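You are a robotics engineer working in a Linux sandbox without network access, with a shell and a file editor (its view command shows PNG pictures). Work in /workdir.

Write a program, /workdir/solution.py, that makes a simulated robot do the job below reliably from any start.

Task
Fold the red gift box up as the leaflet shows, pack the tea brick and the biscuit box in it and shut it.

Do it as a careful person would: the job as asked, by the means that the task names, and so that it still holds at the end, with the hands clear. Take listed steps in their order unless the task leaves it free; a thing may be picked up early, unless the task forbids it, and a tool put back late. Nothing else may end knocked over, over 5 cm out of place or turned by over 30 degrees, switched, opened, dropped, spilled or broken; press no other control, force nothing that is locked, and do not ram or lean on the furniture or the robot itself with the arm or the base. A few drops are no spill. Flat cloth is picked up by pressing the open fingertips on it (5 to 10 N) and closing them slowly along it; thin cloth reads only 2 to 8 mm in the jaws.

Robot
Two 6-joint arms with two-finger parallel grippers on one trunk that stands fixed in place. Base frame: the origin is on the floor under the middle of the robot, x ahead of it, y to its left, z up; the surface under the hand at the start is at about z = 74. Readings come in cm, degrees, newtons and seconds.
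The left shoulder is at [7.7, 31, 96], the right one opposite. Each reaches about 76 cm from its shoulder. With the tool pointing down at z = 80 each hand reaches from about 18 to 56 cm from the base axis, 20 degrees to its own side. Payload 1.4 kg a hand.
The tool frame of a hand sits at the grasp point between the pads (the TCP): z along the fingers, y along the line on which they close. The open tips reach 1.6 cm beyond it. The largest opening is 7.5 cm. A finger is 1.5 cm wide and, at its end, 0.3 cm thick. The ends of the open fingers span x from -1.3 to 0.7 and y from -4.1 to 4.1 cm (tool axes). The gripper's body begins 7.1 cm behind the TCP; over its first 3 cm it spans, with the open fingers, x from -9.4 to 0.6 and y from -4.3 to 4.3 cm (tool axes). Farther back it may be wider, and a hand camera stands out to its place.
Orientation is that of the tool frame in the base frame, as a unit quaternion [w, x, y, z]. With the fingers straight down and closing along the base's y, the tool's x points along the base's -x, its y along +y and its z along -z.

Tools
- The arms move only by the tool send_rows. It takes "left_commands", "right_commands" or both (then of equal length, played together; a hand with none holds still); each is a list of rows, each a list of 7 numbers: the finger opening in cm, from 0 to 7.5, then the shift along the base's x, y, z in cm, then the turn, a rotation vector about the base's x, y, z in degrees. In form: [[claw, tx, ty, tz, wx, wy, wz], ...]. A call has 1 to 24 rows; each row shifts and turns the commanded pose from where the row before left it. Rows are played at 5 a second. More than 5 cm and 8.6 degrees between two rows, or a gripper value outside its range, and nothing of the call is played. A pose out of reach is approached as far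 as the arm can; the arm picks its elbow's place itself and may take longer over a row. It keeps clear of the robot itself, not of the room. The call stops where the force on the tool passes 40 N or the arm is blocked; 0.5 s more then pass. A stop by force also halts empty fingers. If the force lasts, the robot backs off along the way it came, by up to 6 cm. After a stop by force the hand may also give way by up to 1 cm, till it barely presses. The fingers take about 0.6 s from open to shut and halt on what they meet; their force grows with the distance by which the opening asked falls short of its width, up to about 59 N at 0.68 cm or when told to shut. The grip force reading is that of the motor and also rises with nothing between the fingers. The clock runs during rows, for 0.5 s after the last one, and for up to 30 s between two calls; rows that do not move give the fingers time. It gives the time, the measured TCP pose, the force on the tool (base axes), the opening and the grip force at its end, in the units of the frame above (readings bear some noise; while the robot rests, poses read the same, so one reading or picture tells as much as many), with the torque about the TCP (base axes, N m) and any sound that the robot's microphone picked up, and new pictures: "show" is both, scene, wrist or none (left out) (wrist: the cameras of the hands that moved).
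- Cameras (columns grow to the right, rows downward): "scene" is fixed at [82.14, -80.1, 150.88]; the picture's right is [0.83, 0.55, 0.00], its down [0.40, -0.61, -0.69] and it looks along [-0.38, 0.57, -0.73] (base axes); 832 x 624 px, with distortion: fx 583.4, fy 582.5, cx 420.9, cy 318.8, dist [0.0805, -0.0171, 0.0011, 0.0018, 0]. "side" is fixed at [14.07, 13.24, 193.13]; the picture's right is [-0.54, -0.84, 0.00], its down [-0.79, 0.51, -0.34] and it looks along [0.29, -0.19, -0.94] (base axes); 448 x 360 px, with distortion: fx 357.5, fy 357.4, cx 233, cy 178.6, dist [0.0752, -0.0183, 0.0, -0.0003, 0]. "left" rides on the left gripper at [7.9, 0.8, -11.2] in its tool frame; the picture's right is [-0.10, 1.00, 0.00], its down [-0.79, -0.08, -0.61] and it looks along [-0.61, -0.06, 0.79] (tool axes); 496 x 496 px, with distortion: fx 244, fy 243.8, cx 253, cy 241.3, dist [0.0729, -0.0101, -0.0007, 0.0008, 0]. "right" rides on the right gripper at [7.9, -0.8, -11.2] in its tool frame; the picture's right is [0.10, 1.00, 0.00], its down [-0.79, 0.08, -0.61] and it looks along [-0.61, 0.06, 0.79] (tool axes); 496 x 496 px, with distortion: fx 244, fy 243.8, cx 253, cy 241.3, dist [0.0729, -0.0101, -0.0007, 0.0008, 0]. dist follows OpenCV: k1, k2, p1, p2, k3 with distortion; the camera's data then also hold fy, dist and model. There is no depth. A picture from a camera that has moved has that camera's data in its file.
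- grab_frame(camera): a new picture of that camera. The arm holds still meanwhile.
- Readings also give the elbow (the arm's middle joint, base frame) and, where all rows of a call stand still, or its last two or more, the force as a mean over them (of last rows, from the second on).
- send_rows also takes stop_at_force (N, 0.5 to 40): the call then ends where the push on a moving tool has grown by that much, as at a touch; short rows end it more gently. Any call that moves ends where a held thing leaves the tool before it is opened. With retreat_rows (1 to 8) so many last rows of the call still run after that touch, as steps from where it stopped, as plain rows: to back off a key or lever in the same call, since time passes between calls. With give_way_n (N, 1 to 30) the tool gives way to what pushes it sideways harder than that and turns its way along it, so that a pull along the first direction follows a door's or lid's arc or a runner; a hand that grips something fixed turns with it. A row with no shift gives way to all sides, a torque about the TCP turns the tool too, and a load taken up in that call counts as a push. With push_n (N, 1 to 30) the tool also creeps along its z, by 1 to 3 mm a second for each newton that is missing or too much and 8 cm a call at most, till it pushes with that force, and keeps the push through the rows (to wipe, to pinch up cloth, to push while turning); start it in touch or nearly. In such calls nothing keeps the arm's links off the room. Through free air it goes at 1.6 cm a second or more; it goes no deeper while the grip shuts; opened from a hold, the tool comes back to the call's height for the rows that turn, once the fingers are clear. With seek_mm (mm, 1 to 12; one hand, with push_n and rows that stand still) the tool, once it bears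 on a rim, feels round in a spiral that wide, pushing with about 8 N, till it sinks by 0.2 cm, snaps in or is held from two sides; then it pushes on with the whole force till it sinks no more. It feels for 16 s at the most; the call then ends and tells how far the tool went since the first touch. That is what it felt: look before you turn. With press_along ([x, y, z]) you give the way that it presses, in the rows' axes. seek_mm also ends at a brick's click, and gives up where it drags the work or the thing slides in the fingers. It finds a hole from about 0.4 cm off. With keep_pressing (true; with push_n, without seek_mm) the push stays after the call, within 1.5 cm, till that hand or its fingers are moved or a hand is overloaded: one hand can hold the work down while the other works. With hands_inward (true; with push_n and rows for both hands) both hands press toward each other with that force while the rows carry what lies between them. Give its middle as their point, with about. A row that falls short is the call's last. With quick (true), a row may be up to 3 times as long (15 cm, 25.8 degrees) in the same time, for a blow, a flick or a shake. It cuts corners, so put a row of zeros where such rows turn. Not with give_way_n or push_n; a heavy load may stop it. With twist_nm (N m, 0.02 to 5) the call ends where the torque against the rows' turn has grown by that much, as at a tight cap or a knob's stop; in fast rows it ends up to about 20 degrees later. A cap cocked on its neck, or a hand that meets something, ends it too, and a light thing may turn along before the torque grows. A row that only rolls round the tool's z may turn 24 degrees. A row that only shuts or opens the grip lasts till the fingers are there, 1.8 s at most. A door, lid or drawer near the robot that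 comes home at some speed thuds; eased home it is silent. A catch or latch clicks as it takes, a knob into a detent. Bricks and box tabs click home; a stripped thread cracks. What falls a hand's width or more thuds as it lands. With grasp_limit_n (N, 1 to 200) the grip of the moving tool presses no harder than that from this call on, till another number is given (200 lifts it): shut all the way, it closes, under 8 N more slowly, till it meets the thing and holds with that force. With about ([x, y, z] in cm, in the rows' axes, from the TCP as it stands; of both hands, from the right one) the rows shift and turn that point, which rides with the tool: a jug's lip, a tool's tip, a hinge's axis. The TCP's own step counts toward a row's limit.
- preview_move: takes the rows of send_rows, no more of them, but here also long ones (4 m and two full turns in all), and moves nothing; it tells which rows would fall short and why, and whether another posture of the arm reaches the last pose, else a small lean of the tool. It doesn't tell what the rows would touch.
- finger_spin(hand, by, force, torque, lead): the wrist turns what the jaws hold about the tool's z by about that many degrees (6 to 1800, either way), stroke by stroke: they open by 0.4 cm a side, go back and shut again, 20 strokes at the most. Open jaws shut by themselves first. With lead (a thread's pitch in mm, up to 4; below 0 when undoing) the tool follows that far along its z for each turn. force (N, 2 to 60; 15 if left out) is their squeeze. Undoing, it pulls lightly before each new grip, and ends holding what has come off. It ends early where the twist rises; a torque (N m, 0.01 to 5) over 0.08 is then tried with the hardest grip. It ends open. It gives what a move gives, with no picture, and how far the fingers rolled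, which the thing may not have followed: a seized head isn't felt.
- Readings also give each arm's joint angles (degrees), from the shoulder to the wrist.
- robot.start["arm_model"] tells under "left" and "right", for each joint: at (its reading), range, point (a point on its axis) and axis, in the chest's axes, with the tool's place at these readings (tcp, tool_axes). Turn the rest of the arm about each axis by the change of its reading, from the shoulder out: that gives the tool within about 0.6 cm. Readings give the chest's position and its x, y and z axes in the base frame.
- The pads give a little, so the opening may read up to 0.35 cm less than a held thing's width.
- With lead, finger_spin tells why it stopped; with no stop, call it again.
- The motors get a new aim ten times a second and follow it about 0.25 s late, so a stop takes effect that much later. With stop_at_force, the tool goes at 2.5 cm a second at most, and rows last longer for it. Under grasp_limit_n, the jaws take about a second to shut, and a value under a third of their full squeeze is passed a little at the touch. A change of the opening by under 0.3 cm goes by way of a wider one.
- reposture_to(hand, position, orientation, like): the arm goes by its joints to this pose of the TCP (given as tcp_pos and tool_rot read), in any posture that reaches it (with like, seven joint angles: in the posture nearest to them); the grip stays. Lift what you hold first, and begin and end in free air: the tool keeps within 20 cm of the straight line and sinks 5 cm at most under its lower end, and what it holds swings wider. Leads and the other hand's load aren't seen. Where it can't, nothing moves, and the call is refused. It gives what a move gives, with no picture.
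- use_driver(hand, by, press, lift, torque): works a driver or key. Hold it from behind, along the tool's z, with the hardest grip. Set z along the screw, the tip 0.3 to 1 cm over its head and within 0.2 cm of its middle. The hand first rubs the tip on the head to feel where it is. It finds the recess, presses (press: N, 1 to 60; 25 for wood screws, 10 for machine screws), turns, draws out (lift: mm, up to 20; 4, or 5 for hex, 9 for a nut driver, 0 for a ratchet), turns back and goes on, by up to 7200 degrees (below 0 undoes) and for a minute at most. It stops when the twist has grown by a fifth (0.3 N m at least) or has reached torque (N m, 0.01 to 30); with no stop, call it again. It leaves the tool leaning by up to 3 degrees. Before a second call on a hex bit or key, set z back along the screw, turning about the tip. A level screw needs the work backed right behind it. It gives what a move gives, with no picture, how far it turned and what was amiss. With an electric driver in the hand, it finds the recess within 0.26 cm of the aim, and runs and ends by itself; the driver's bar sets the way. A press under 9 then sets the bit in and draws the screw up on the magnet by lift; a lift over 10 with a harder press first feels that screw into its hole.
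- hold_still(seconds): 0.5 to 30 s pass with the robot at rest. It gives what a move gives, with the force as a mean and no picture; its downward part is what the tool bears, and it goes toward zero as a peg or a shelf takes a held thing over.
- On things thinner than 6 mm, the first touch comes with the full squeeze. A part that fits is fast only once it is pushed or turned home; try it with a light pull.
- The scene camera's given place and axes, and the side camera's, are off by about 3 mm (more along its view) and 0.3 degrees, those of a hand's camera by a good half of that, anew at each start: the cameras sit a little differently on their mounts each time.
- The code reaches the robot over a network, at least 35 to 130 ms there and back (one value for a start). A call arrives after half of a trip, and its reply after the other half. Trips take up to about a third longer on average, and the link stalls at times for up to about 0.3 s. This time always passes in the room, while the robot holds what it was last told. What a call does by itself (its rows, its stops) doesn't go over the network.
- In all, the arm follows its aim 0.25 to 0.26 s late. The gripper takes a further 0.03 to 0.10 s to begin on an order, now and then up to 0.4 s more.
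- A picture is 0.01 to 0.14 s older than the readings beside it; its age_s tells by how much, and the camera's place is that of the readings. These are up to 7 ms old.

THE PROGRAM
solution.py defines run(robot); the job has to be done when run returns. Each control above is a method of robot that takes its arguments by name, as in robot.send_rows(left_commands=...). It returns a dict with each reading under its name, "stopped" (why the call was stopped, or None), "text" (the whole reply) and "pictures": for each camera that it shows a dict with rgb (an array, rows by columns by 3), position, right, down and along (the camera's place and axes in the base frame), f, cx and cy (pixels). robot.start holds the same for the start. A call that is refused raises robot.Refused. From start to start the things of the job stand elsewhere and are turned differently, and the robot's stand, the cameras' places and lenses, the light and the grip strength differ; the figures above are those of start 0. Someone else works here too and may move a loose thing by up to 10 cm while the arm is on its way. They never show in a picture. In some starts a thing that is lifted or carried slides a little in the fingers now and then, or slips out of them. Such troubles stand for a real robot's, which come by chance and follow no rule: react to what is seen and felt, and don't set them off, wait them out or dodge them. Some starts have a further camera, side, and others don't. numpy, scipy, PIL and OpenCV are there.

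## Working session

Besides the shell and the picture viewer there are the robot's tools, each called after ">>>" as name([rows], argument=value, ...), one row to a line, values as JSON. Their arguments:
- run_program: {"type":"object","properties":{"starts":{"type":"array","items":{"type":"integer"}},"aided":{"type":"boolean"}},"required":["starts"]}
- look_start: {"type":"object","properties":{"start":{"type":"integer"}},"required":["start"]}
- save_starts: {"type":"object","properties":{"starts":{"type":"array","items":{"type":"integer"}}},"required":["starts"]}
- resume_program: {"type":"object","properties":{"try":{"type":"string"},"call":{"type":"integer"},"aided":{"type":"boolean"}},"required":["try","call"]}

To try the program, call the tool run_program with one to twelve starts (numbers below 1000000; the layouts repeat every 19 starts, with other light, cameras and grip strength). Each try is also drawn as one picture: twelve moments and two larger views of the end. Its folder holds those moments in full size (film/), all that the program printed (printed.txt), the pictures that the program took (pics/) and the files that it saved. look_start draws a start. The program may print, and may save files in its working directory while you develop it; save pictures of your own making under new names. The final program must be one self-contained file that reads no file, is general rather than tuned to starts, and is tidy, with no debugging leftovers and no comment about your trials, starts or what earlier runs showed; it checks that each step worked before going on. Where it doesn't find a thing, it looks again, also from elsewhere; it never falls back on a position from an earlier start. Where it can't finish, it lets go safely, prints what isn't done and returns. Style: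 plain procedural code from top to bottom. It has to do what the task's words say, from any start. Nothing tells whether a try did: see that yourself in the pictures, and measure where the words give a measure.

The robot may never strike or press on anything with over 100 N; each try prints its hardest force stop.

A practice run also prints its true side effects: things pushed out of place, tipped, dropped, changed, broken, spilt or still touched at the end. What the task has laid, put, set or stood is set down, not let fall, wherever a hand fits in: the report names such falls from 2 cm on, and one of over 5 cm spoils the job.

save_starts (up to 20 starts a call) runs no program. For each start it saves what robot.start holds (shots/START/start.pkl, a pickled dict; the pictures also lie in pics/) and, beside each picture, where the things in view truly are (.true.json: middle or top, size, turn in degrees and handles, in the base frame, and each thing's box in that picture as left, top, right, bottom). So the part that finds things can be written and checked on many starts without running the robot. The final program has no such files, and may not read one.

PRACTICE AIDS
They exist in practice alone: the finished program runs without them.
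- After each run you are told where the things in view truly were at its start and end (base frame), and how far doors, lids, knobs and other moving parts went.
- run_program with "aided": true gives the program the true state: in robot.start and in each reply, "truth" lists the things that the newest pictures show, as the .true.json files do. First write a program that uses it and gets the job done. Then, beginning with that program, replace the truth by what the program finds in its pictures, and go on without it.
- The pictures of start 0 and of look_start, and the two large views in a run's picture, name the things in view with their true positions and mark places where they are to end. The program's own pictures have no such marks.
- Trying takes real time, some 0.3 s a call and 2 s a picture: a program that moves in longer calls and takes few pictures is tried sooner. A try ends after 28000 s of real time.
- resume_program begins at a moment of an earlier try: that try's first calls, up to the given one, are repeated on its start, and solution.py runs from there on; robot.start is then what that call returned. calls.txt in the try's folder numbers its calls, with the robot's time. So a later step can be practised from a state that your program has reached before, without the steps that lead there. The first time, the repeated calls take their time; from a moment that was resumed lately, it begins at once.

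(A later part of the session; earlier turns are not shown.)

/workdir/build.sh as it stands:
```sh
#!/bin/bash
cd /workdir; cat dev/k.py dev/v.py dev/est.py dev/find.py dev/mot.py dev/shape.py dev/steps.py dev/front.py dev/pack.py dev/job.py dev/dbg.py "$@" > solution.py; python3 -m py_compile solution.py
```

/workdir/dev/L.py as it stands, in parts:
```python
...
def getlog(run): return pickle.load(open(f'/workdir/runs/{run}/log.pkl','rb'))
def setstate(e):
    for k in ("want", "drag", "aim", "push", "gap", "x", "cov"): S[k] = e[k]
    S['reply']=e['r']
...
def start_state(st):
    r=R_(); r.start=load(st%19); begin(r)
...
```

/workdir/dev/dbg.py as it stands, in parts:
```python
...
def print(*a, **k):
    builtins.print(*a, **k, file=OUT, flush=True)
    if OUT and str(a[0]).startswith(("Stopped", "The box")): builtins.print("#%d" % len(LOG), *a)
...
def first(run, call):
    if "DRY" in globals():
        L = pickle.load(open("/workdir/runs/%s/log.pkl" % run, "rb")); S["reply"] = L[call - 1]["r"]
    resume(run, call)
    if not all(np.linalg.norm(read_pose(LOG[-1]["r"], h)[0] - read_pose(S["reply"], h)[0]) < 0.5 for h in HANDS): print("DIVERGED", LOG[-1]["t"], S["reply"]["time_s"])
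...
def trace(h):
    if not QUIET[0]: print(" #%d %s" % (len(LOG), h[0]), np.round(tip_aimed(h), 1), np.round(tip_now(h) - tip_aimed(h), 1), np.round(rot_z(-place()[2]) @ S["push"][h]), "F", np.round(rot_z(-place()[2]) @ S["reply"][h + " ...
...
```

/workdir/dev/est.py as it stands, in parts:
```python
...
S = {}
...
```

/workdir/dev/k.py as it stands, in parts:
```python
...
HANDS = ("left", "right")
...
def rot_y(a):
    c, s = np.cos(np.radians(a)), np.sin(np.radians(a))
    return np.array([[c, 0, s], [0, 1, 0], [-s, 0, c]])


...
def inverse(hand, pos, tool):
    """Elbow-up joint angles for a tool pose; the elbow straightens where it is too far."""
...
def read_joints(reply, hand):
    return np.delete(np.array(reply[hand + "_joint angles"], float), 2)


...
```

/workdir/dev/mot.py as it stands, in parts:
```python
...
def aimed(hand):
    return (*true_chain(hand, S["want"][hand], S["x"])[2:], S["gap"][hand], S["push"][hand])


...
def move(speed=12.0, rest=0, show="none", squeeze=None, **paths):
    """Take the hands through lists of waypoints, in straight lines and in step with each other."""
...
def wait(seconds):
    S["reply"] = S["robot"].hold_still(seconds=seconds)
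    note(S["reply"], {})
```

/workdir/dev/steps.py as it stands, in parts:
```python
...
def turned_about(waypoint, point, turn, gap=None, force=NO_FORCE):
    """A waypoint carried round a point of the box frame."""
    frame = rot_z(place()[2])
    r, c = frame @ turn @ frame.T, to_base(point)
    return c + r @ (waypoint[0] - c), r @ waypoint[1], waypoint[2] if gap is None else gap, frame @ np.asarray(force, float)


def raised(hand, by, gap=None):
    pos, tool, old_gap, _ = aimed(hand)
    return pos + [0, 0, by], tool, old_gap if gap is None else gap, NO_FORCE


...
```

```bash
cd /workdir; grep -v "^ #\|shares" runs/066_start78/log.txt | sed -n '/== crease_back_ear left/,$p' | cut -c1-210 | head -70; sed -n '/^def crease_back_wall/,/^def bend_side/p' dev/steps.py
```

```text
== crease_back_ear left #95 t=165
   doubt left back ear 92.0 0.0 -1.8 -3.7 -5.3 -16.2 -31.7 -46.1 -59.0 -65.9 Li=11 Ri=11 Lt=4 Rt=5 LBe=93 RBe=11 
#106 look 0.97 [38.4 10.3 -1.9] ([38.6, 10.8], -2.0, 0) LBe 95/93 Lt 3/4 Li 14/11 RBe 11/11 Rt 3/5 Ri 12/11
== crease_back_ear right #106 t=185
   doubt right back ear 92.0 0.0 -1.6 -3.7 -4.9 -8.8 -18.1 -27.6 -35.5 -39.1 Li=11 Ri=11 Lt=4 Rt=5 LBe=93 RBe=92 
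#117 look 0.97 [38.4 10.2 -1.9] ([38.6, 10.8], -2.0, 0) LBe 96/93 Lt 3/4 Li 14/11 RBe 94/92 Rt 3/5 Ri 12/11
== loosen_front left #117 t=208
   eased grip_ear 1047 left [ 12.  77.  15. 101.  89.   9.] 5.0
   pinch back ear 23.0 LBe=91 Lt=4 Li=11 Rt=5 
   tipped LBe=90 F=54 Lo=2 B=4 Lt=4 Ro=2 Li=11 Rt=5 54
   eased step_back 981 left [12. 75. 22. 96. 89.  9.] 2.3
   eased step_back 981 left [ 12.  76.  15. 102.  89.   9.] 4.1
   doubt front 26.0 0.0 -69.1 -108.6 Ri=11 Li=11 Rt=5 Lt=4 RBe=92 LBe=90 F=20 
#131 look 0.97 [39.9  9.6 -2.5] ([40.1, 10.2], -2.0, 0) F 20/20 LBe 95/90 Lt 3/4 Li 14/11 RBe 94/92 Rt 3/5 Ri 12/11
== crease_front_wall left #131 t=236
   doubt front 86.6 0.0 -75.1 -220.6 -353.6 -476.6 -569.7 -634.7 -660.5 -658.6 Li=11 LFe=-13 Ri=11 RFe=-13 Lt=4 Rt=5 LBe=90 RBe=92 F=88 
#153 look 0.89 [40.   9.7 -2.7] ([40.2, 10.2], -3.0, 0) F 87/88 LFe -11/-13 LBe 95/90 Lt 3/4 Li 14/11 RFe -12/-13 RBe 94/92 Rt 3/5 Ri 12/11
== crease_front_ear left #153 t=275
   pinch left front ear 21.0 LFe=21 Rt=5 Ri=11 RFe=-13 Lt=4 Li=11 RBe=92 F=91 LBe=90 
   pinch left front ear 21.0 LFe=152 Rt=5 Ri=11 RFe=-13 F=91 RBe=92 Lt=4 LBe=90 Li=11 
   doubt left front ear 88.2 0.0 0.0 0.0 0.0 0.0 0.0 0.0 0.0 7.5 Li=11 Ri=11 RFe=-13 Lt=4 LFe=90 Rt=5 LBe=90 RBe=92 F=88 
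#166 look 0.95 [39.6  9.9 -1.5] ([39.8, 10.4], -1.0, 0) F 87/88 LFe 88/90 LBe 95/90 Lt 3/4 Li 14/11 RFe -12/-13 RBe 94/92 Rt 3/5 Ri 12/11
== crease_front_ear right #166 t=320
   pinch right front ear 20.0 RFe=24 Lt=4 LFe=90 Li=11 Rt=5 Ri=11 LBe=90 F=91 RBe=92 1
   pinch right front ear 20.0 RFe=154 Lt=4 LFe=90 F=91 Li=11 LBe=90 Rt=5 RBe=92 Ri=11 
   doubt right front ear 88.2 0.0 0.0 0.0 0.0 0.0 0.0 0.0 0.0 9.8 Ri=11 Li=11 Rt=5 Lt=4 LFe=90 RFe=91 RBe=92 LBe=90 F=88 
#179 look 0.96 [39.   9.7 -3.8] ([39.1, 10.2], -4.0, 0) F 87/88 LFe 88/90 LBe 95/90 Lt 3/4 Li 14/11 RFe 88/91 RBe 94/92 Rt 3/5 Ri 12/11
== crease_back_wall left #179 t=364
   pinch back ear 17.0 RFe=91 LBe=91 F=88 Rt=5 RBe=92 Ri=11 Lt=4 
back: the left hand is held back
   doubt back 9.3 0.0 88.2 Li=11 Ri=11 RFe=82 Lt=4 Rt=5 LFe=90 LBe=81 RBe=92 F=86 4
#190 look 0.90 [38.8  9.  -0.5] ([38.9, 9.7], 0.0, 4) F 86/86 LFe 88/90 LBe 94/81 Lt 3/4 Li 14/11 RFe 88/82 RBe 94/92 Rt 3/5 Ri 12/11
== crease_back_wall left #190 t=384
   pinch back ear 20.0 LBe=90 RFe=82 F=86 B=4 RBe=92 Rt=5 Lt=4 LFe=90 
back: the left hand is held back
   doubt back 18.7 0.0 105.9 110.6 Li=11 Ri=11 RFe=78 LFe=90 Lt=4 Rt=5 LBe=89 RBe=92 F=85 10
#202 look 0.66 [39.3  8.6  0. ] ([39.0, 9.2], 0.0, 10) F 86/85 LFe 88/90 LBe 94/89 Lt 3/4 Li 14/11 RFe 88/78 RBe 94/92 Rt 3/5 Ri 12/11
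== crease_back_wall left #202 t=406
   pinch back ear 18.0 LBe=90 RFe=78 F=85 RBe=92 B=12 Rt=5 lid=-1 Lt=4 LFe=90 
back: the left hand is held back
   doubt back 18.7 0.0 101.4 130.2 Li=11 Ri=11 RFe=76 LFe=90 Lt=4 Rt=5 LBe=86 RBe=92 F=84 15
#214 look 0.53 [39.8  8.3  0.5] ([39.2, 8.8], 1.0, 15) F 86/84 LFe 88/90 LBe 94/86 Lt 3/4 Li 14/11 RFe 88/76 RBe 94/92 Rt 3/5 Ri 12/11
Stopped: the back does not stay folded. Not done: folding the walls and ears, rolling the side walls, packing the goods, shutting the lid.
def crease_back_wall(hand):
    """Turn the back wall upright in two grips; let go, it stays more than half way up."""
    s = SIDE[hand]
    press(other(hand), (-0.3, -5.2 * s), (0, 27, 9 * s), 15)
    for start, end, pitch, rest in ((0, 56, -6, 25), (25, 92, -16, 46))[int(angles()["back"] > 14):]:
        cranked = crank_back_wall(hand, start, end, pitch)
        wait(3 if start == 0 else 8)
        guess(4, back=rest)
        move(10, **{hand: [cranked(a, 0) for a in stops(end, rest, 10)]})
        move(10, 1, **{hand: raised(hand, 0, 4)})
        dev("free")


def on_side_wall(hand, z, gap, force=0.0, y=9.5):
    return way((-0.4, y * SIDE[hand], z), (0, 30, 0), gap, force=(0, 0, -force))


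def start_roll(hand):
    """Get a side flap between the open fingers, with its outer wall upright and its inner wall level."""
    a = angles()
    outer, bend = a[hand + " outer"], a[hand + " top"] + a[hand + " inner"]
    if outer < 20 and bend < 50:
        raise_side(hand, 7.5)
        path = [on_flap(hand, 90, 72, 27, 7.5, 3.5, 3.6), on_flap(hand, 90, 90, 25, 7.5, 2)]
    elif bend < 70:
        path = [on_flap(hand, outer - 12, bend - 10, 25, 7.5), on_flap(hand, 90, 40, 25, 7.5, 1),
                on_flap(hand, 90, 70, 25, 7.5, 2), on_flap(hand, 90, 90, 25, 7.5, 2)]
    else:
        path = [straddle(hand, outer, bend - 12, 35, spare=2.5), straddle(hand, outer, bend, 35),
                straddle(hand, (outer + 90) / 2, bend, 28), straddle(hand, 90, bend, 18)]
    if np.linalg.norm(path[0][0] - aimed(hand)[0]) > 6:
        swing(**{hand: raised_from(path[0], 4)})
    guess_side(hand, 4, 90, 90)
    move(8, **{hand: path})
    return max(bend, 90)


def clamp_side(hand):
    """Shut the fingers till the inner wall stands upright. Its tabs rub on the floor, so ease off where it sticks."""
    move(4, 1, **{hand: on_side_wall(hand, 1.4, 1.9, 2)})
    for squeeze in (0.8, 0.6, 0.4, 0.0, 0.0, 0.0):
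        move(4, 2, **{hand: on_side_wall(hand, 1.4, squeeze, 2 if squeeze > 0.7 else -3)})
        trace(hand)
        width = S["reply"][hand + "_finger_gap"]
        if width < 1.1:
            return
        move(4, 1, **{hand: on_side_wall(hand, 1.4, width + 0.3)})
    raise Trouble("the %s inner wall sticks" % hand)


def roll_side(hand):
    """Straddle a side flap and shut the fingers on it, which turns its inner wall down."""
    bend = start_roll(hand)
    guess_side(hand, 4, 90, 145)
    move(6, **{hand: [straddle(hand, 90, a, roll) for a, roll in ((98, 18), (110, 10), (125, 4), (142, 0)) if a > bend]})
    trace(hand)
    wait(7)
    guess_side(hand, 2, 90, 180)
    move(6, **{hand: [straddle(hand, 90, 150, -1, 5.3), straddle(hand, 90, 160, -1, 5.6)]})
    trace(hand)


def seat_tabs(hand):
    """Work a rolled wall between the fingers, then press on the inner edge of its top, till its tabs click."""
    clamp_side(hand)
    for _ in range(2):
        move(4, 2, **{hand: [on_side_wall(hand, 1.4, 0.8, force) for force in (3, 13)]})
        trace(hand)
        S["x"][PLACE_AT:PLACE_AT + 2] += rot_z(place()[2])[:2, 1] * (tip_now(hand) - tip_aimed(hand))[1]
        move(4, 1, **{hand: [on_side_wall(hand, 1.4, 0.8, 3), on_side_wall(hand, 1.4, 1.3, 3)]})
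        trace(hand)
        if S["clicks"]:
            break
    move(10, **{hand: [on_side_wall(hand, 1.7, 3.0), on_side_wall(hand, 8.3, 3.0)]})
    for y in (9.25, 9.0, 9.5):
        move(10, **{hand: on_side_wall(hand, 8.0, 0.0, y=y)})
        for force in (4, 14):
            move(2, 1, **{hand: on_side_wall(hand, 7.1, 0.0, force, y)})
            trace(hand)
        move(10, **{hand: on_side_wall(hand, 8.5, 0.0, y=y)})
        if S["clicks"] or "DRY" in globals():
            return
    raise Trouble("the %s wall's tabs did not click" % hand)


def see_side(hand):
    """Find out how a side flap stands after a failed roll. Tells whether it is rolled in."""
    flap = [ANGLE_AT[hand + part] for part in (" outer", " top", " inner")]
    guess_side(hand, 6, 90, 180)
    step_back()
    views = views_of(S["reply"])
    outer, bend = max(((outer, bend) for outer in (3, 30, 45, 57, 70, 90) for bend in (15, 35, 75, 95, 115, 180)),
                      key=lambda pair: cover(views, dict(zip(flap, (pair[0], pair[1] / 2, pair[1] / 2)))))
    guess_side(hand, 6, outer, bend)
    look()
    return (outer, bend) == (90, 180)


def set_side(hand, hold, held):
    """Roll a side wall in, while the other hand holds the box; a wall that springs open is rolled again."""
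    S["clicks"], rolled = 0, False
    for attempt in range(3):
        mark("roll " + hand)
        try:
            if attempt or not held:
                hold(other(hand))
            if rolled:
                astride_side_wall(hand)
            else:
                roll_side(hand)
            return seat_tabs(hand)
        except Trouble as trouble:
            print("%s side wall: %s" % (hand, trouble))
            move(10, 2, **{hand: [raised(hand, 0), raised(hand, 0, 7.0)]})
            move(10, **{hand: raised_to(hand, 10)})
            release(other(hand))
            rolled = see_side(hand)
    raise Trouble("the %s side wall does not stay rolled in" % hand)


def hold_back_wall(hand):
    """Keep the back wall upright by its ear."""
    start = angles()["back"]
    cranked = crank_back_wall(hand, start, 89, start - 42)
    move(8, 1, "both", **{hand: cranked(89, 2)})
    loosen_place(0.7, 2.0)
    look()


def release(hand):
    """Let go of the back wall's ear or of a side wall, and rise clear of it."""
    loose(hand, 4.0)
    move(10, **{hand: way((-1, 9.5 * SIDE[hand], 10), (0, 40, 0), 4.0)})


def astride_side_wall(hand):
    if tip_aimed(hand)[2] > 9:
        swing(**{hand: on_side_wall(hand, 9.5, 3.0)})
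    move(10, **{hand: [on_side_wall(hand, 8.5, 3.0), on_side_wall(hand, 3.0, 3.0)]})


def hold_side_wall(hand):
    astride_side_wall(hand)
    move(10, 3, **{hand: on_side_wall(hand, 3.0, 0.0)})
    move(10, **{hand: on_side_wall(hand, 3.0, 0.0, 14)})


def loose(hand, gap=4.5):
    """Stop pushing, and open the fingers where they are."""
    move(10, 1, **{hand: [raised(hand, 0), raised(hand, 0, gap)]})


def straddle(hand, outer, fold, roll, r=4.6, spare=0.0):
    """The inner fingertip on the inner wall, and the outer finger against the outer wall."""
    s = SIDE[hand]
    pos, tool = on_flap(hand, outer, fold, roll, r=r)[:2]
    tip = to_box(pos + tool @ TIP)
    across, up = 9.95 - s * tip[1], 6.6 - tip[2]
    if roll > 0:
        gap = (across * np.sin(outer * RAD) + tip[2] * np.cos(outer * RAD)) / np.sin((outer + roll) * RAD)
    else:
        gap = across * np.cos(roll * RAD) - up * np.sin(roll * RAD)
    force = (0, -s * np.interp(fold, (90, 110, 150, 180), (1, 2, 1, 0)), np.interp(fold, (90, 150, 180), (-2, -2.5, -2)))
    return way(tip, (0, 30, -s * roll), min(gap + spare, 7.5), -int(s), NO_FORCE if spare else force)


def on_lid(point, tilt):
    """A point given along the lid, across it and off its inner face; the lid leans forward by the tilt."""
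    return [5.9, 0, 0.15] + rot_y(-angles()["back"]) @ [6.51, 0, 0] + rot_y(-90 - tilt) @ np.asarray(point, float)


def lid_tilt():
    return angles()["back"] + angles()["lid"] - 90


def hold_front_wall(hand):
    def at(z, gap, force=0.0):
        return way((-6.05, 5.5 * SIDE[hand], z), (-90 * SIDE[hand], 48, 0), gap, force=(0, 0, -force))

    swing(**{hand: at(10, 3)})
    move(10, **{hand: at(3.6, 3)})
    move(10, 3, **{hand: at(3.6, 0)})
    pinched(hand, "front wall")
    if not at_work_place(0.6, 2.0):
        set_place(WORK_PLACE)
        move(3, 1, **{hand: at(3.6, 0)})
    move(10, **{hand: at(3.6, 0, 14)})


def crease_wing(hand):
    """Twist a wing square, then pinch it flat against the lid, so that it springs back to square and no farther."""
    s, name, tilt = SIDE[hand], hand + " wing", lid_tilt()
    tool = rot_y(-tilt) @ tool_axes(-90 * s, 61, 0)

    def held(angle, gap, r=3.0):
        point = on_lid([6.3, 8.7 * s, 0] + rot_x(s * angle) @ [0, r * s, 0], tilt)
        return way(point, rot_y(-tilt) @ tool_axes(s * (angle - 90), 48, 0), gap)

    def behind(angle, force=0.0, r=3.7):
        along, normal = rot_x(s * angle) @ [0, s, 0], rot_x(s * angle) @ [0, 0, 1]
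        point = [6.3, 8.7 * s, 0] + r * along - 0.45 * normal
        gap = point[2] + np.interp(angle, (100, 125, 150), (3.5, 1.0, 0.4))
        return way(on_lid(point, tilt), tool, min(gap, 7.5), -int(s), (0, normal[1] * force, 0))

    def pinch(gap):
        return way(on_lid((6.3, 5.6 * s, max(gap / 2 - 0.4, 0.2)), tilt), tool, gap)

    hold_front_wall(other(hand))
    swing(**{hand: raised_from(held(12, 4.5, 7.0), 2)})
    move(10, **{hand: held(5, 4.5)})
    move(10, 2, **{hand: held(5, 0)})
    pinched(hand, name)
    guess(4, **{name: 105})
    move(10, **{hand: [held(a, 0) for a in stops(5, 105, 12)]})
    guess(4, **{name: 52})
    move(12, **{hand: [held(a, 0) for a in stops(105, 52, 15)]})
    move(12, **{hand: [held(52, 3), held(52, 3, 7.0), behind(25, r=7.0), behind(35)]})
    guess(4, **{name: 172})
    move(8, **{hand: [behind(a, min((a - 45) / 16, 4.5)) for a in stops(50, 155, 18)]})
    trace(hand)
    move(6, 2, **{hand: pinch(0.0)})
    trace(hand)
    pinched(hand, name, 0.35)
    wait(2)
    guess(4, **{name: 99})
    move(8, **{hand: [pinch(1.2)] + [behind(a, r=3.3) for a in (150, 125, 100, 70)] + [behind(50, r=7.0)]})
    trace(hand)
    loose(other(hand))
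    guess(1.5, back=85, lid=0)


def crease_tuck(hand, depth=100):
    """Pinch the tuck flap and turn it forward. It has to stay springy, as it holds the lid shut."""
    s, start = SIDE[hand], lid_tilt()

    def held(angle, gap, back=0.0):
        tilt = start - angle / 10
        point = on_lid([11.44, 3 * s, 0] + rot_y(-angle) @ [2.6, 0, 0], tilt)
        return way(point, rot_y(-tilt - angle) @ tool_axes(-90 * s, 50, 0), gap, at=(0, 0, back))

    hold_front_wall(other(hand))
    swing(**{hand: held(0, 5, 7)})
    move(10, **{hand: held(0, 5)})
    move(10, 3, **{hand: held(0, 0)})
    pinched(hand, "tuck flap")
    guess(4, tuck=depth)
    for angle in stops(0, depth, 35):
        move(8, **{hand: [held(a, 0) for a in (angle - 20, angle - 10, angle)]})
    trace(hand)
    guess(6, tuck=0.52 * depth)
    move(10, **{hand: [held(a, 0) for a in stops(depth, 0.52 * depth, 12)]})
    move(10, 1, **{hand: held(0.52 * depth, 4)})
    move(10, **{hand: held(0.52 * depth, 4, 7)})
    loose(other(hand))
    guess(4, lid=angles()["lid"])


def roof(hand, tilt, tuck, force, r=3.6):
    """One fingertip on the tuck flap, pushing toward the lid's hinge, and the other on the lid."""
    s, lean = SIDE[hand], np.interp(tilt, (22, 60), (0, 33))
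    tip, hinge = on_lid([11.44, -s, 0] + rot_y(-tuck) @ [r, 0, -0.15], tilt), on_lid((0, -s, -0.15), tilt)
    inward, normal = (hinge - tip) / np.linalg.norm(hinge - tip), rot_y(-90 - tilt)[:, 2]
    gap = (hinge - tip) @ normal / (rot_y(-lean)[:, 0] @ normal) + np.interp(tuck, (85, 100), (1.5, 0))
    push = force * inward + min(force / 2.5, 2.4) * rot_y(90) @ inward
    return way(tip, rot_y(-lean) @ tool_axes(-90 * s, 25, 0), min(gap, 7.5), -int(s), push, PAD)


def on_top_of_lid(hand, tilt, lean, force, gap=6.0):
    s = SIDE[hand]
    return way(on_lid((8.6, -s, -0.15), tilt), rot_y(-lean) @ tool_axes(-90 * s, 25, 0), gap, int(s),
               force * rot_y(-90 - tilt)[:, 2], PAD)


def behind_box(hand, out, force=0.0, aside=0.0):
    """Both open fingers against the back wall."""
    s = SIDE[hand]
    return way((7.1 + out, (2.6 + aside) * s, 5.4 + aside / 2), (0, -8, -36 * s), 7.5, -int(s), (-force, 0, 0))


def shut_lid(hand):
    """Fold the tuck flap in with one finger while the other brings the lid down; the other hand backs the box."""
    stop, start, tuck = other(hand), lid_tilt(), angles()["tuck"]
    swing(**{stop: behind_box(stop, 2, aside=10), hand: raised_from(roof(hand, start, tuck - 14, 0, 4.6), 3)})
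    move(8, **{stop: [behind_box(stop, 2), behind_box(stop, 0)], hand: roof(hand, start, tuck - 14, 0, 4.6)})
    move(8, **{hand: [roof(hand, min(start + 5, 45), 75, 2, 4.1), roof(hand, min(start + 10, 45), 92, 3.5)]})
    trace(hand)
    for tilt, tuck, force in ((14, 101, 4.5), (28, 106, 5.5), (42, 111, 6.5), (52, 113, 7), (61, 113, 7), (70, 112, 6)):
        if tilt < start + 10:
            continue
        guess(4, lid=tilt + 90 - angles()["back"], tuck=tuck)
        push = roof(hand, tilt, tuck, force)
        move(6, **{hand: push, stop: behind_box(stop, 0, max((rot_z(-place()[2]) @ push[3])[0] - 2, 0))})
        trace(hand)
    move(4, **{hand: on_top_of_lid(hand, 77, 17, 4.5, 4.4), stop: behind_box(stop, 0.7)})
    trace(hand)
    move(6, **{hand: on_top_of_lid(hand, 82, -3, 4.5)})
    trace(hand)
    guess(3, lid=180 - angles()["back"], tuck=90)
    move(3, **{hand: on_top_of_lid(hand, 90, -8, 7)})
    trace(hand)
    S["shut"] = tip_now(hand, SIDE[hand], PAD)[2] < tip_aimed(hand, SIDE[hand], PAD)[2] + 0.4
    wait(20)
    move(8, **{stop: [behind_box(stop, 2), behind_box(stop, 2, aside=10)], hand: on_top_of_lid(hand, 72, -8, 0)})
    trace(hand)
```

View /workdir/runs/066_start78/film.png

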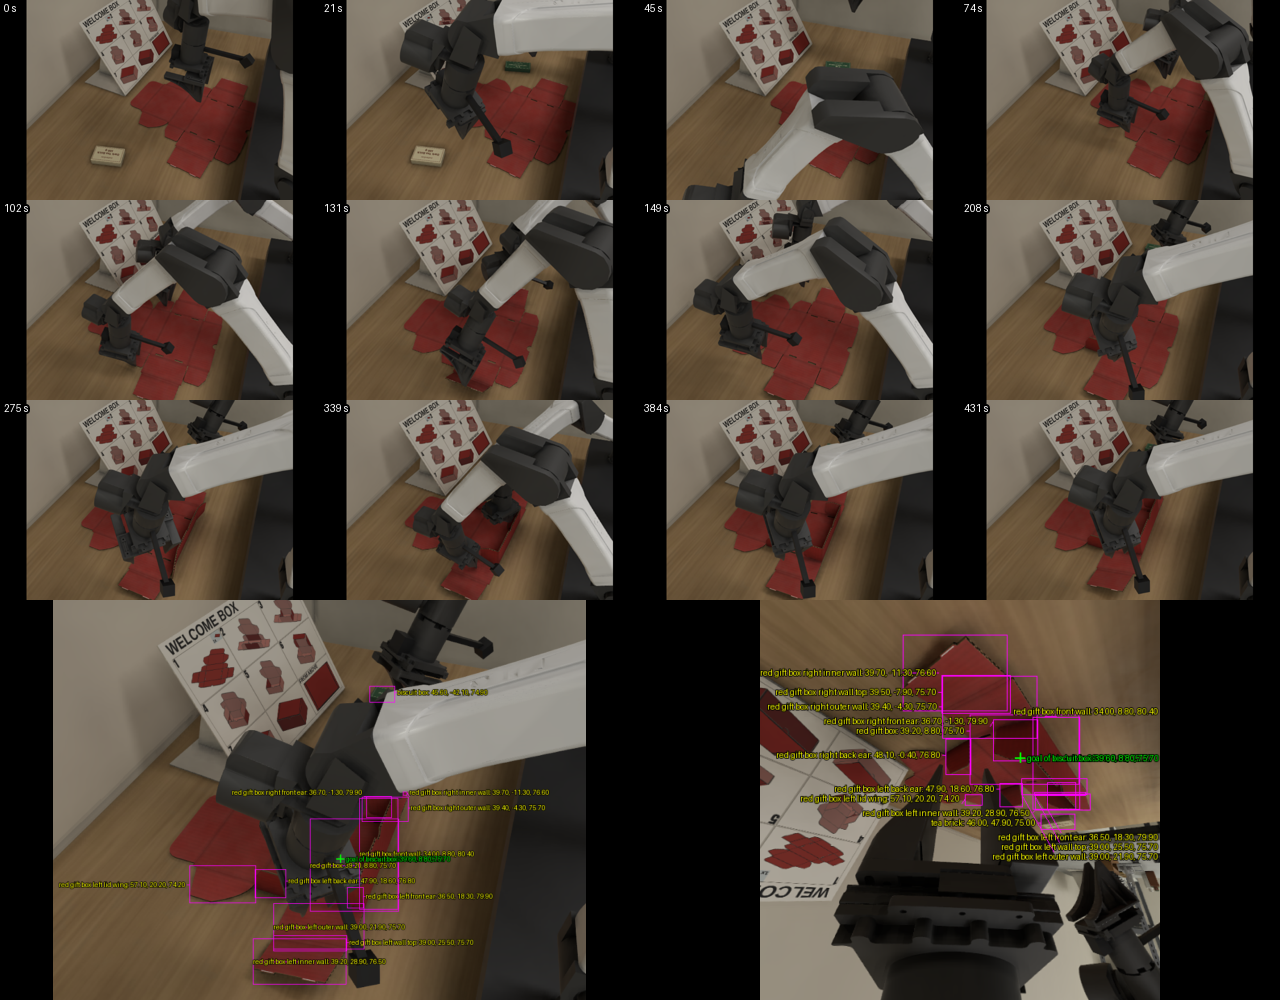

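```bash
cd /workdir; sed -n '/^def grip_ear/,/^def crease_back_wall/p' dev/steps.py | grep -n "" | sed -n '1,30p;/def crank_back_wall/,$p' | cut -d: -f2-; sed -n '/== crease_back_wall left #179/,/#190 look/p' runs/066_start78/log.txt | cut -c1-170; for r in 77 83; do sed -n '/== crease_back_wall left/,/ look /p' runs/066_start$r/log.txt | cut -c1-100 | head -9; done; cat /tmp/t.py
```

```text
def grip_ear(hand, tilt, pitch, up=2.6):
    """Take a standing back ear between the pads; the wall stands at this tilt."""
    s, e = SIDE[hand], angles()[hand + " back ear"]

    def on_ear(back, gap):
        point = [5.9, 0, 0.15] + rot_y(-tilt) @ [up, s * (9.5 + 3.5 * np.cos(e * RAD)), 2.8]
        return way(point, (0, pitch, 0), gap, at=(0, 0, back))

    if np.linalg.norm(on_ear(0, 4)[0] - aimed(hand)[0]) > 7:
        swing(**{hand: on_ear(6, 4)})
    move(10, **{hand: on_ear(0, 4)})
    move(10, 3, **{hand: on_ear(0, 0)})
    pinched(hand, "back ear")
    return aimed(hand)


def loosen_front(hand):
    """Keep the front wall on the table and tip the floor up by a back ear, which starts the front crease."""
    s, holder = SIDE[hand], other(hand)
    lean = (80 * s, 38, 6 * s)
    press(holder, (-8.3, -1 * s), lean, 15)
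    grip = grip_ear(hand, 0, -8)

    def tipped(angle, force=0.0):
        return turned_about(grip, (-5.9, 0, 0.15), rot_y(-angle), force=rot_y(-angle - 15) @ [0, 0, force])

    move(8, 3, **{hand: [tipped(a, 2.5) for a in stops(0, 58, 10)]})
    dev("tipped")
    move(10, **{hand: [tipped(a, 0.5) for a in stops(58, 22, 10)]})
    guess(6, front=26)
def crank_back_wall(hand, start, end, pitch):
    """Turn the back wall up by one of its ears."""
    grip = grip_ear(hand, start, pitch, 3.4)

    def cranked(angle, force):
        return turned_about(grip, (5.9, 0, 0.15), rot_y(start - angle), force=rot_y(-angle - 37) @ [-0.5 * angle / 10, 0, force])

    for angle in stops(start, end, 20):
        guess(4, back=angle)
        nudge(hand, cranked(angle, 2), speed=10)
    return cranked


def crease_back_wall(hand):
== crease_back_wall left #179 t=364
   pinch back ear 17.0 RFe=91 LBe=91 F=88 Rt=5 RBe=92 Ri=11 Lt=4 
 #187 l [8.2 9.2 3.9] [ 6.8 -0.8  7.1] [-2.  0.  0.] F [ 3.  1. 16.] g0.17 RFe=91 LBe=89 F=88 RBe=92 Rt=5 B=22 LFe=90 Lt=4
back: the left hand is held back
   doubt back 9.3 0.0 88.2 Li=11 Ri=11 RFe=82 Lt=4 Rt=5 LFe=90 LBe=81 RBe=92 F=86 4
#190 look 0.90 [38.8  9.  -0.5] ([38.9, 9.7], 0.0, 4) F 86/86 LFe 88/90 LBe 94/81 Lt 3/4 Li 14/11 RFe 88/82 RBe 94/92 Rt 3/5 Ri 12/11
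== crease_back_wall left #167 t=352
   pinch back ear 20.0 LBe=90 RFe=90 F=86 RBe=93 Rt=4 Lt=4 LFe=90 
 #175 l [8.2 9.3 3.9] [-0.2  0.  -0.2] [-2.  0.  0.] F [ 5. -2.  0.] g0.20 LBe=90 RFe=90 F=86 RBe=93
 #176 l [6.9 9.3 4.4] [-0.2 -0.  -0.3] [-2.  0. -1.] F [ 4. -0.  2.] g0.20 LBe=90 RFe=90 F=86 RBe=93
 #177 l [5.5 9.3 4.5] [-0.2 -0.  -0.5] [-2.  0. -2.] F [4. 1. 2.] g0.20 LBe=90 RFe=90 LFe=90 RBe=93 
   free LBe=90 RFe=90 F=86 RBe=93 LFe=90 B=25 Rt=4 Lt=4 Li=11 
   pinch back ear 23.0 LBe=90 RFe=90 F=86 RBe=93 B=25 Rt=4 LFe=90 Lt=4 
 #183 l [6.6 9.5 4.5] [-0.1 -0.1 -0.2] [-2. -0. -2.] F [ 6. -1.  2.] g0.23 LBe=90 RFe=90 F=86 RBe=93
 #184 l [5.3 9.3 4.5] [-0.   0.  -0.2] [-2.  0. -3.] F [ 5. -1.  2.] g0.23 LBe=90 RFe=90 RBe=93 F=86
== crease_back_wall left #169 t=348
   pinch back ear 21.0 LBe=91 RFe=90 F=86 Rt=4 RBe=92 Lt=3 LFe=90 
 #177 l [8.2 9.4 3.9] [-0.   0.2 -0.1] [-2. -0.  0.] F [ 6. -1. -1.] g0.21 LBe=91 RFe=90 F=86 RBe=92
 #178 l [6.9 9.4 4.4] [ 0.   0.1 -0.2] [-3. -0. -1.] F [ 5.  1. -0.] g0.21 LBe=91 RFe=90 F=86 RBe=92
 #179 l [5.5 9.3 4.5] [-0.1  0.2 -0.3] [-2. -0. -2.] F [4. 0. 1.] g0.21 LBe=91 RFe=90 RBe=92 F=86 LF
   free LBe=91 RFe=90 F=86 RBe=92 B=25 LFe=90 Rt=4 Lt=3 Li=12 
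   pinch back ear 20.0 LBe=90 RFe=90 F=86 RBe=92 B=25 Rt=4 LFe=90 Lt=3 
 #185 l [6.6 9.6 4.5] [-0.   0.1  0.2] [-2.  0. -2.] F [ 6. -1.  4.] g0.20 LBe=90 RFe=90 F=86 RBe=92
 #186 l [5.3 9.3 4.5] [-0.   0.2  0.2] [-2. -0. -4.] F [3. 0. 7.] g0.20 LBe=90 RFe=90 RBe=92 F=86 LF
exec(open('/workdir/dev/L.py').read())
run,a,b,h=sys.argv[1],int(sys.argv[2]),int(sys.argv[3]),sys.argv[4]; keys=sys.argv[5].split(',')
start_state(int(run.split('start')[1])); L=getlog(run)
for i in range(a,b+1):
    setstate(L[i-1]); T=truth(); bx=T.get('red gift box'); r=S['reply']
    print(i,np.round(tip_aimed(h),1),np.round(tip_now(h)-tip_aimed(h),1),'P',np.round(rot_z(-place()[2])@S['push'][h]),'F',np.round(rot_z(-place()[2])@r[h+'_ft_force']),'g%.1f/%.2f/%.0f'%(S['gap'][h],r[h+'_finger_gap'],r[h+'_grip_force']),' '.join('%s=%.0f'%(SHORT[k],t['now']) for k,t in sorted(T.items()) if k in SHORT and SHORT[k] in keys),bx and (*bx['centre'],bx['yaw']+90,bx.get('tilt')))
```

```bash
cd /workdir; python3 /tmp/t.py 066_start78 183 189 left B,LBe; python3 - <<'E'
exec(open('/workdir/dev/L.py').read())
start_state(78); L=getlog('066_start78')
for i in (184,185,186,187,188,198,199,200):
    l=L[i-1]; r=l['r']
    print(i,round(l['t'],1),r['stopped'],{k:v for k,v in r.items() if k not in ('pictures','text','truth','stopped','time_s') and not any(w in k for w in ('chest','right','elbow','torque','tool_rot'))}, 'aim',l['aim']['left'][0],'want',l['want']['left'])
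E
sed -n 186,189p runs/066_start78/calls.txt | cut -c1-300
```

```text
183 [-3.1 21.  17. ] [ 0.1 -0.   0. ] P [0. 0. 0.] F [ 2.  1. -0.] g0.0/0.00/44 B=0 LBe=90 (39.1, 10.2, 74.1, -4.0, 0)
184 [10.   9.5  8.9] [-0.5 -0.  -0.5] P [0. 0. 0.] F [ 7. -1.  0.] g4.0/3.99/0 B=0 LBe=90 (39.1, 10.2, 74.1, -4.0, 0)
185 [9.3 9.2 2.9] [ 0.1 -0.1  0.2] P [0. 0. 0.] F [ 0. -1.  1.] g4.0/3.99/0 B=0 LBe=90 (39.1, 10.2, 74.1, -4.0, 0)
186 [9.3 9.2 2.9] [ 2.6 -0.   2.1] P [0. 0. 0.] F [7. 0. 8.] g0.0/0.17/58 B=0 LBe=91 (39.1, 10.2, 74.1, -4.0, 0)
187 [8.2 9.2 3.9] [ 6.8 -0.8  7.1] P [-2.  0.  0.] F [ 3.  1. 16.] g0.0/0.17/58 B=22 LBe=89 (39.1, 10.2, 74.1, -4.0, 0)
188 [8.3 9.2 3.9] [-0.7  0.2 -0.6] P [0. 0. 0.] F [-3.  0. -1.] g3.0/2.97/0 B=4 LBe=81 (38.9, 9.7, 74.1, -1.0, 0)
189 [8.3 9.2 9.5] [-0.1  0.1 -0.1] P [0. 0. 0.] F [-1.  2. -1.] g3.0/2.97/0 B=4 LBe=81 (38.9, 9.7, 74.5, 0.0, 4)
184 373.0 None {'left_tcp_pos': [49.41, 19.25, 84.34], 'left_ft_force': [6.8, -1.2, 0.4], 'left_finger_gap': 3.99, 'left_grip_force': 0.1, 'left_joint angles': [12.9, 68.7, 0.0, 30.2, 87.5, 89.4, 8.1], "left joints allow a turn about the tool's z of": [130.0, -110.0]} aim [49.68 19.22 84.46] want [12.77 67.2  31.64 86.   89.36  7.82]
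185 374.3 None {'left_tcp_pos': [49.42, 18.96, 79.22], 'left_ft_force': [0.3, -0.9, 1.4], 'left_finger_gap': 3.99, 'left_grip_force': 0.2, 'left_joint angles': [13.3, 76.8, 0.0, 26.5, 85.8, 89.5, 8.1], "left joints allow a turn about the tool's z of": [130.0, -110.0]} aim [49.11 19.05 78.68] want [13.19 77.03 26.56 86.   89.41  7.77]
186 376.3 None {'left_tcp_pos': [51.66, 18.89, 80.92], 'left_ft_force': [7.2, -0.4, 8.3], 'left_mean force': [8.36, -0.32, 8.61], 'left_finger_gap': 0.17, 'left_grip_force': 58.4, 'left_joint angles': [13.0, 74.8, 0.0, 25.1, 83.3, 90.3, 8.2], "left joints allow a turn about the tool's z of": [130.0, -110.0]} aim [49.11 19.05 78.68] want [13.19 77.03 26.56 86.   89.41  7.77]
187 377.7 None {'left_tcp_pos': [54.04, 18.05, 85.59], 'left_ft_force': [2.6, 1.0, 15.5], 'left_finger_gap': 0.17, 'left_grip_force': 57.6, 'left_joint angles': [14.2, 39.0, 0.0, 82.0, 32.6, 93.0, 9.0], "left joints allow a turn about the tool's z of": [130.0, -110.0]} aim [46.26 19.34 79.25] want [14.65 45.14 84.41 41.34 92.75  8.92]
188 380.1 None {'left_tcp_pos': [46.87, 19.49, 78.67], 'left_ft_force': [-2.8, 0.5, -1.0], 'left_mean force': [-2.2, 0.89, -0.88], 'left_finger_gap': 2.97, 'left_grip_force': 0.0, 'left_joint angles': [14.7, 44.7, 0.0, 86.7, 40.1, 93.3, 9.1], "left joints allow a turn about the tool's z of": [130.0, -110.0]} aim [47.63 19.16 79.56] want [14.65 45.13 84.41 41.3  92.74  8.92]
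198 397.8 None {'left_tcp_pos': [51.56, 18.06, 82.96], 'left_ft_force': [6.3, -0.2, 10.0], 'left_finger_gap': 0.2, 'left_grip_force': 57.8, 'left_joint angles': [14.9, 41.0, 0.0, 83.5, 35.6, 93.6, 12.0], "left joints allow a turn about the tool's z of": [130.0, -100.0]} aim [45.66 19.13 79.32] want [14.99 45.02 84.54 42.62 93.49 12.44]
199 399.1 None {'left_tcp_pos': [48.27, 18.35, 81.91], 'left_ft_force': [1.6, -0.8, 19.5], 'left_finger_gap': 0.2, 'left_grip_force': 58.3, 'left_joint angles': [17.9, 26.7, 0.0, 114.9, 3.8, 99.9, 12.8], "left joints allow a turn about the tool's z of": [140.0, -100.0]} aim [38.47 20.74 75.22] want [ 17.74  29.48 115.17   9.57  99.19  13.13]
200 401.5 None {'left_tcp_pos': [45.19, 19.34, 79.6], 'left_ft_force': [-2.4, 0.9, 0.6], 'left_mean force': [-2.46, 0.78, 0.18], 'left_finger_gap': 3.02, 'left_grip_force': 0.0, 'left_joint angles': [17.9, 27.7, 0.0, 117.0, 7.8, 99.9, 13.2], "left joints allow a turn about the tool's z of": [130.0, -100.0]} aim [45.21 19.14 79.35] want [ 17.74  29.48 115.17   9.54  99.18  13.13]
186 376.3 s send_rows
187 377.7 s send_rows
188 380.1 s send_rows
189 381.7 s send_rows
```

```bash
cd /workdir; python3 /tmp/t.py 066_start78 180 200 right B; python3 /tmp/t.py 066_start78 194 199 left B,LBe;  python3 /tmp/t.py 066_start77 171 176 left B,LBe; python3 - <<'E'
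exec(open('/workdir/dev/L.py').read())
start_state(78)
for run,cs in (('066_start78',(185,186,187)),('066_start77',(173,174,175))):
  L=getlog(run)
  print(L[cs[0]]['x'][:6],L[cs[0]]['x'][18:24])
  for i in cs:
    setstate(L[i-1]); r=S['reply']
    print(i,[ (np.round(read_joints(r,h)-S['want'][h],1)) for h in HANDS], np.round(S['want']['left']), r['left_torque'],r['right_torque'], np.round(inverse('left',*S['aim']['left']),1))
E
```

```text
180 [-0.1 -5.4  8. ] [-0.1 -0.2 -0.2] P [0. 0. 0.] F [-1. -2. -0.] g0.0/0.03/44 B=0 (39.1, 10.2, 74.2, -4.0, 0)
181 [-0.3 -5.2  1.3] [-0.  -0.2 -0.2] P [0. 0. 0.] F [-0. -1.  1.] g0.0/0.03/44 B=0 (39.1, 10.2, 74.2, -4.0, 0)
182 [-0.3 -5.2  0.5] [-0.4 -0.5 -0.2] P [ 0.  0. -3.] F [-0. -1.  6.] g0.0/0.03/44 B=0 (39.1, 10.2, 74.1, -4.0, 0)
183 [-0.3 -5.2  0.5] [-0.5 -0.7 -0.5] P [  0.   0. -15.] F [-2. -2. 20.] g0.0/0.03/45 B=0 (39.1, 10.2, 74.1, -4.0, 0)
184 [-0.3 -5.2  0.5] [-0.6 -0.6 -0.5] P [  0.   0. -15.] F [-2. -2. 20.] g0.0/0.03/44 B=0 (39.1, 10.2, 74.1, -4.0, 0)
185 [-0.3 -5.2  0.5] [-0.6 -0.7 -0.5] P [  0.   0. -15.] F [-2. -2. 21.] g0.0/0.03/45 B=0 (39.1, 10.2, 74.1, -4.0, 0)
186 [-0.3 -5.2  0.5] [-0.5 -0.7 -0.5] P [  0.   0. -15.] F [-2. -1. 20.] g0.0/0.03/45 B=0 (39.1, 10.2, 74.1, -4.0, 0)
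187 [-0.3 -5.2  0.5] [-0.5 -0.7 -0.5] P [  0.   0. -15.] F [-2. -1. 20.] g0.0/0.03/45 B=22 (39.1, 10.2, 74.1, -4.0, 0)
188 [-0.3 -5.2  0.5] [0.1 0.1 0.1] P [0. 0. 0.] F [-0. -1.  2.] g3.0/3.00/0 B=4 (38.9, 9.7, 74.1, -1.0, 0)
189 [-0.4 -5.1  9.5] [ 0.1 -0.2 -0.3] P [0. 0. 0.] F [-0. -1. -1.] g3.0/3.00/0 B=4 (38.9, 9.7, 74.5, 0.0, 4)
190 [ -4.1 -20.1  17. ] [-0.1 -0.  -0.1] P [0. 0. 0.] F [2. 2. 0.] g3.0/3.00/0  (38.9, 9.7, 74.5, 0.0, 4)
191 [-0.1 -5.4  8. ] [-0.1 -0.1 -0.1] P [0. 0. 0.] F [-2. -4.  1.] g0.0/0.00/45 B=4 (38.9, 9.7, 74.5, 0.0, 4)
192 [-0.3 -5.2  1.3] [-0.1 -0.2 -0.2] P [0. 0. 0.] F [ 1. -1.  2.] g0.0/0.00/45 B=4 (38.9, 9.7, 74.5, 0.0, 4)
193 [-0.3 -5.2  0.5] [-0.4 -0.5 -0.2] P [ 0.  0. -3.] F [0. 0. 7.] g0.0/0.00/44 B=4 (38.9, 9.6, 74.1, 0.0, 0)
194 [-0.3 -5.2  0.5] [-0.6 -0.6 -0.5] P [  0.   0. -15.] F [-1. -2. 20.] g0.0/0.00/45 B=4 (38.9, 9.6, 74.1, 0.0, 0)
195 [-0.3 -5.2  0.5] [-0.6 -0.6 -0.6] P [  0.   0. -15.] F [-2. -2. 20.] g0.0/0.00/45 B=4 (38.9, 9.6, 74.1, 0.0, 0)
196 [-0.3 -5.2  0.5] [-0.6 -0.6 -0.6] P [  0.   0. -15.] F [-3. -3. 21.] g0.0/0.00/45 B=4 (38.9, 9.6, 74.1, 0.0, 0)
197 [-0.3 -5.2  0.5] [-0.6 -0.6 -0.6] P [  0.   0. -15.] F [-2. -3. 21.] g0.0/0.00/44 B=4 (38.9, 9.6, 74.1, 0.0, 0)
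198 [-0.3 -5.2  0.5] [-0.6 -0.6 -0.6] P [  0.   0. -15.] F [-2. -3. 19.] g0.0/0.00/44 B=27 (38.9, 9.6, 74.1, 0.0, 0)
199 [-0.3 -5.2  0.5] [-0.6 -0.6 -0.6] P [  0.   0. -15.] F [-2. -3. 20.] g0.0/0.00/45 B=43 (38.9, 9.6, 74.1, 0.0, 0)
200 [-0.3 -5.2  0.5] [-0.1  0.2  0.1] P [0. 0. 0.] F [-1. -0.  2.] g3.0/2.98/0 B=11 (39.0, 9.3, 74.1, 0.0, 0)
194 [-1.7 21.6 17. ] [ 0.  -0.1  0. ] P [0. 0. 0.] F [ 2. -0.  0.] g3.0/2.97/0 B=4 LBe=81 (38.9, 9.6, 74.1, 0.0, 0)
195 [10.   9.5  8.9] [-0.5  0.  -0.5] P [0. 0. 0.] F [1. 0. 0.] g4.0/3.98/0 B=4 LBe=81 (38.9, 9.6, 74.1, 0.0, 0)
196 [9.3 9.2 3. ] [-0.   0.  -0.1] P [0. 0. 0.] F [ 4. -0. -0.] g4.0/3.98/0 B=4 LBe=81 (38.9, 9.6, 74.1, 0.0, 0)
197 [9.3 9.2 3. ] [0.7 0.  0.3] P [0. 0. 0.] F [-0.  1.  2.] g0.0/0.20/58 B=4 LBe=90 (38.9, 9.6, 74.1, 0.0, 0)
198 [8.3 9.2 3.9] [ 4.8 -1.   4.2] P [-2. -0.  0.] F [ 6. -0. 10.] g0.0/0.20/58 B=27 LBe=89 (38.9, 9.6, 74.1, 0.0, 0)
199 [6.9 9.2 4.5] [ 3.1 -0.8  3.3] P [ -5.   0. -10.] F [ 2. -1. 20.] g0.0/0.20/58 B=43 LBe=90 (38.9, 9.6, 74.1, 0.0, 0)
171 [-3.  20.9 17. ] [-0.4 -0.1 -0.2] P [0. 0. 0.] F [2. 0. 0.] g0.0/0.00/40 B=0 LBe=90 (38.3, 11.2, 74.1, 1.0, 0)
172 [10.   9.5  8.9] [-0.2  0.2 -0.1] P [0. 0. 0.] F [-6.  2. -2.] g4.0/4.01/0 B=0 LBe=90 (38.3, 11.2, 74.1, 1.0, 0)
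173 [9.3 9.3 3. ] [-0.3  0.2 -0.1] P [0. 0. 0.] F [-2.  0.  1.] g4.0/4.01/0 B=0 LBe=90 (38.3, 11.2, 74.1, 1.0, 0)
174 [9.3 9.3 3. ] [-0.3  0.1 -0.1] P [0. 0. 0.] F [ 2. -0.  2.] g0.0/0.20/54 B=0 LBe=90 (38.3, 11.2, 74.1, 1.0, 0)
175 [8.2 9.3 3.9] [-0.2  0.  -0.2] P [-2.  0.  0.] F [ 5. -2.  0.] g0.0/0.20/55 B=19 LBe=90 (38.3, 11.2, 74.1, 1.0, 0)
176 [6.9 9.3 4.4] [-0.2 -0.  -0.3] P [-2.  0. -1.] F [ 4. -0.  2.] g0.0/0.20/54 B=37 LBe=90 (38.3, 11.2, 74.1, 1.0, 0)
[-0.02 -0.1  -0.81 -3.94 -0.27  1.47] [ 0.01  0.18 -0.34  1.17  0.78  2.57]
185 [array([ 0.1, -0.2, -0.1, -0.2,  0.1,  0.3]), array([0.2, 0.2, 0.8, 0.6, 0.4, 0.1])] [13. 77. 27. 86. 89.  8.] [-0.03, 0.03, 0.0] [-0.05, 0.0, 0.04] [13.4 77.8 26.  86.4 89.9  8. ]
186 [array([-0.2, -2.2, -1.5, -2.7,  0.9,  0.4]), array([0.2, 0.2, 0.8, 0.6, 0.5, 0.1])] [13. 77. 27. 86. 89.  8.] [0.0, 0.21, 0.07] [-0.02, 0.03, 0.01] [13.4 77.8 26.  86.4 89.9  8. ]
187 [array([-0.4, -6.1, -2.4, -8.7,  0.2,  0.1]), array([0.2, 0.2, 0.8, 0.6, 0.5, 0.1])] [15. 45. 84. 41. 93.  9.] [0.04, 0.35, -0.05] [-0.04, 0.06, 0.02] [15.  44.5 85.5 43.2 92.9  9.4]
[-0.01  0.24 -0.36  2.83 -0.38  0.43] [-0.07 -0.02  0.35 -0.5  -0.51  0.7 ]
173 [array([-0.3, -0.2,  0.9, -0.3, -0.2, -0.1]), array([-0. , -0. ,  0.6,  0.3,  0.1, -0.3])] [11. 58. 64. 62. 89. 12.] [0.02, 0.01, 0.02] [-0.03, 0.01, -0.01] [11.7 58.5 64.4 61.6 89.5 12.1]
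174 [array([-0. , -0.2,  0.9, -0.3, -0.1,  0.1]), array([-0. , -0. ,  0.6,  0.3,  0.1, -0.3])] [11. 58. 64. 62. 89. 12.] [0.04, 0.06, -0.08] [0.03, 0.03, 0.04] [11.7 58.5 64.4 61.6 89.5 12.1]
175 [array([-0.1, -0. ,  0.4, -0. , -0.3, -0.1]), array([-0. , -0. ,  0.6,  0.3,  0.2, -0.3])] [14. 36. 99. 30. 93. 14.] [-0.01, 0.27, -0.07] [-0.02, 0.03, -0.03] [ 13.9  35.4 100.2  31.8  93.5  13.9]
```

```bash
cd /workdir; cat dev/e7.py | head -20; cat > dev/e8.py <<'E'

def main():
    first("066_start78", 185)
    h = "left"
    trace(h)
    move(10, 1, "both", left=raised(h, 0, 1.0)); trace(h)
    move(10, 3, "both", left=raised(h, 0, 0.0)); trace(h)
    wait(1); trace(h)
    grip = aimed(h)
    move(10, 0, "both", left=turned_about(grip, (5.9, 0, 0.15), rot_y(-19), force=rot_y(-56) @ [-1, 0, 2])); trace(h)
    wait(1); trace(h)
    move(10, 1, "both", left=aimed(h)); trace(h)
E
./build.sh dev/e8.py
```

```text
V = dict(lean=9, rot=0.33, yaw=7, pitch=7)
def edge_way(hand, x, crease, r, angle, force=(0, 0), out=0.0, z0=0.0, drag=NO_FORCE):
    s = SIDE[hand]
    point = (x, s * (crease + r * np.cos(angle * RAD) + out), z0 + r * np.sin(angle * RAD))
    stretch = np.clip(np.linalg.norm(to_base(point)[:2] - (6, 30 * s)) - 48, 0, 15)
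    tool = rot_x(s * V['rot'] * angle) @ tool_axes(V['yaw'] * s, V['pitch'] + 0.22 * angle + 2 * stretch, -V['lean'] * s)
    return way(point, tool, 3.4, int(s), np.array([0, -s * force[0], force[1]]) + drag, PAD)
def flaps():
    T = truth()
    return [sum(T.get(h + ' ' + n, {'now': np.nan})['now'] for n in ('outer wall', 'wall top', 'inner wall')) for h in HANDS]
def pry_test(squeezes, x=0, crease=16.7, r=6.65, lift=3.3, knee=40, angle=29):
    def edge(hand, a, force):
        return edge_way(hand, x, crease, r, a, force, 0.0, z0[hand])
    def load(a, squeeze=9):
        return squeeze, min(lift, 0.6 + a * lift / knee) / np.cos(a * RAD) - squeeze * np.tan(a * RAD)
    swing(**over_ends(x, crease + r))
    land_at_ends(x, crease + r)
    move(3, 1, **both(lambda h: [edge_way(h, x, crease, r, 0, (inward, -5)) for inward in (4, 9)]))
    z0 = both(lambda h: edge_tip(h)[2])
    asked, got = both(lambda h: 0.0), both(lambda h: 0.0)
```

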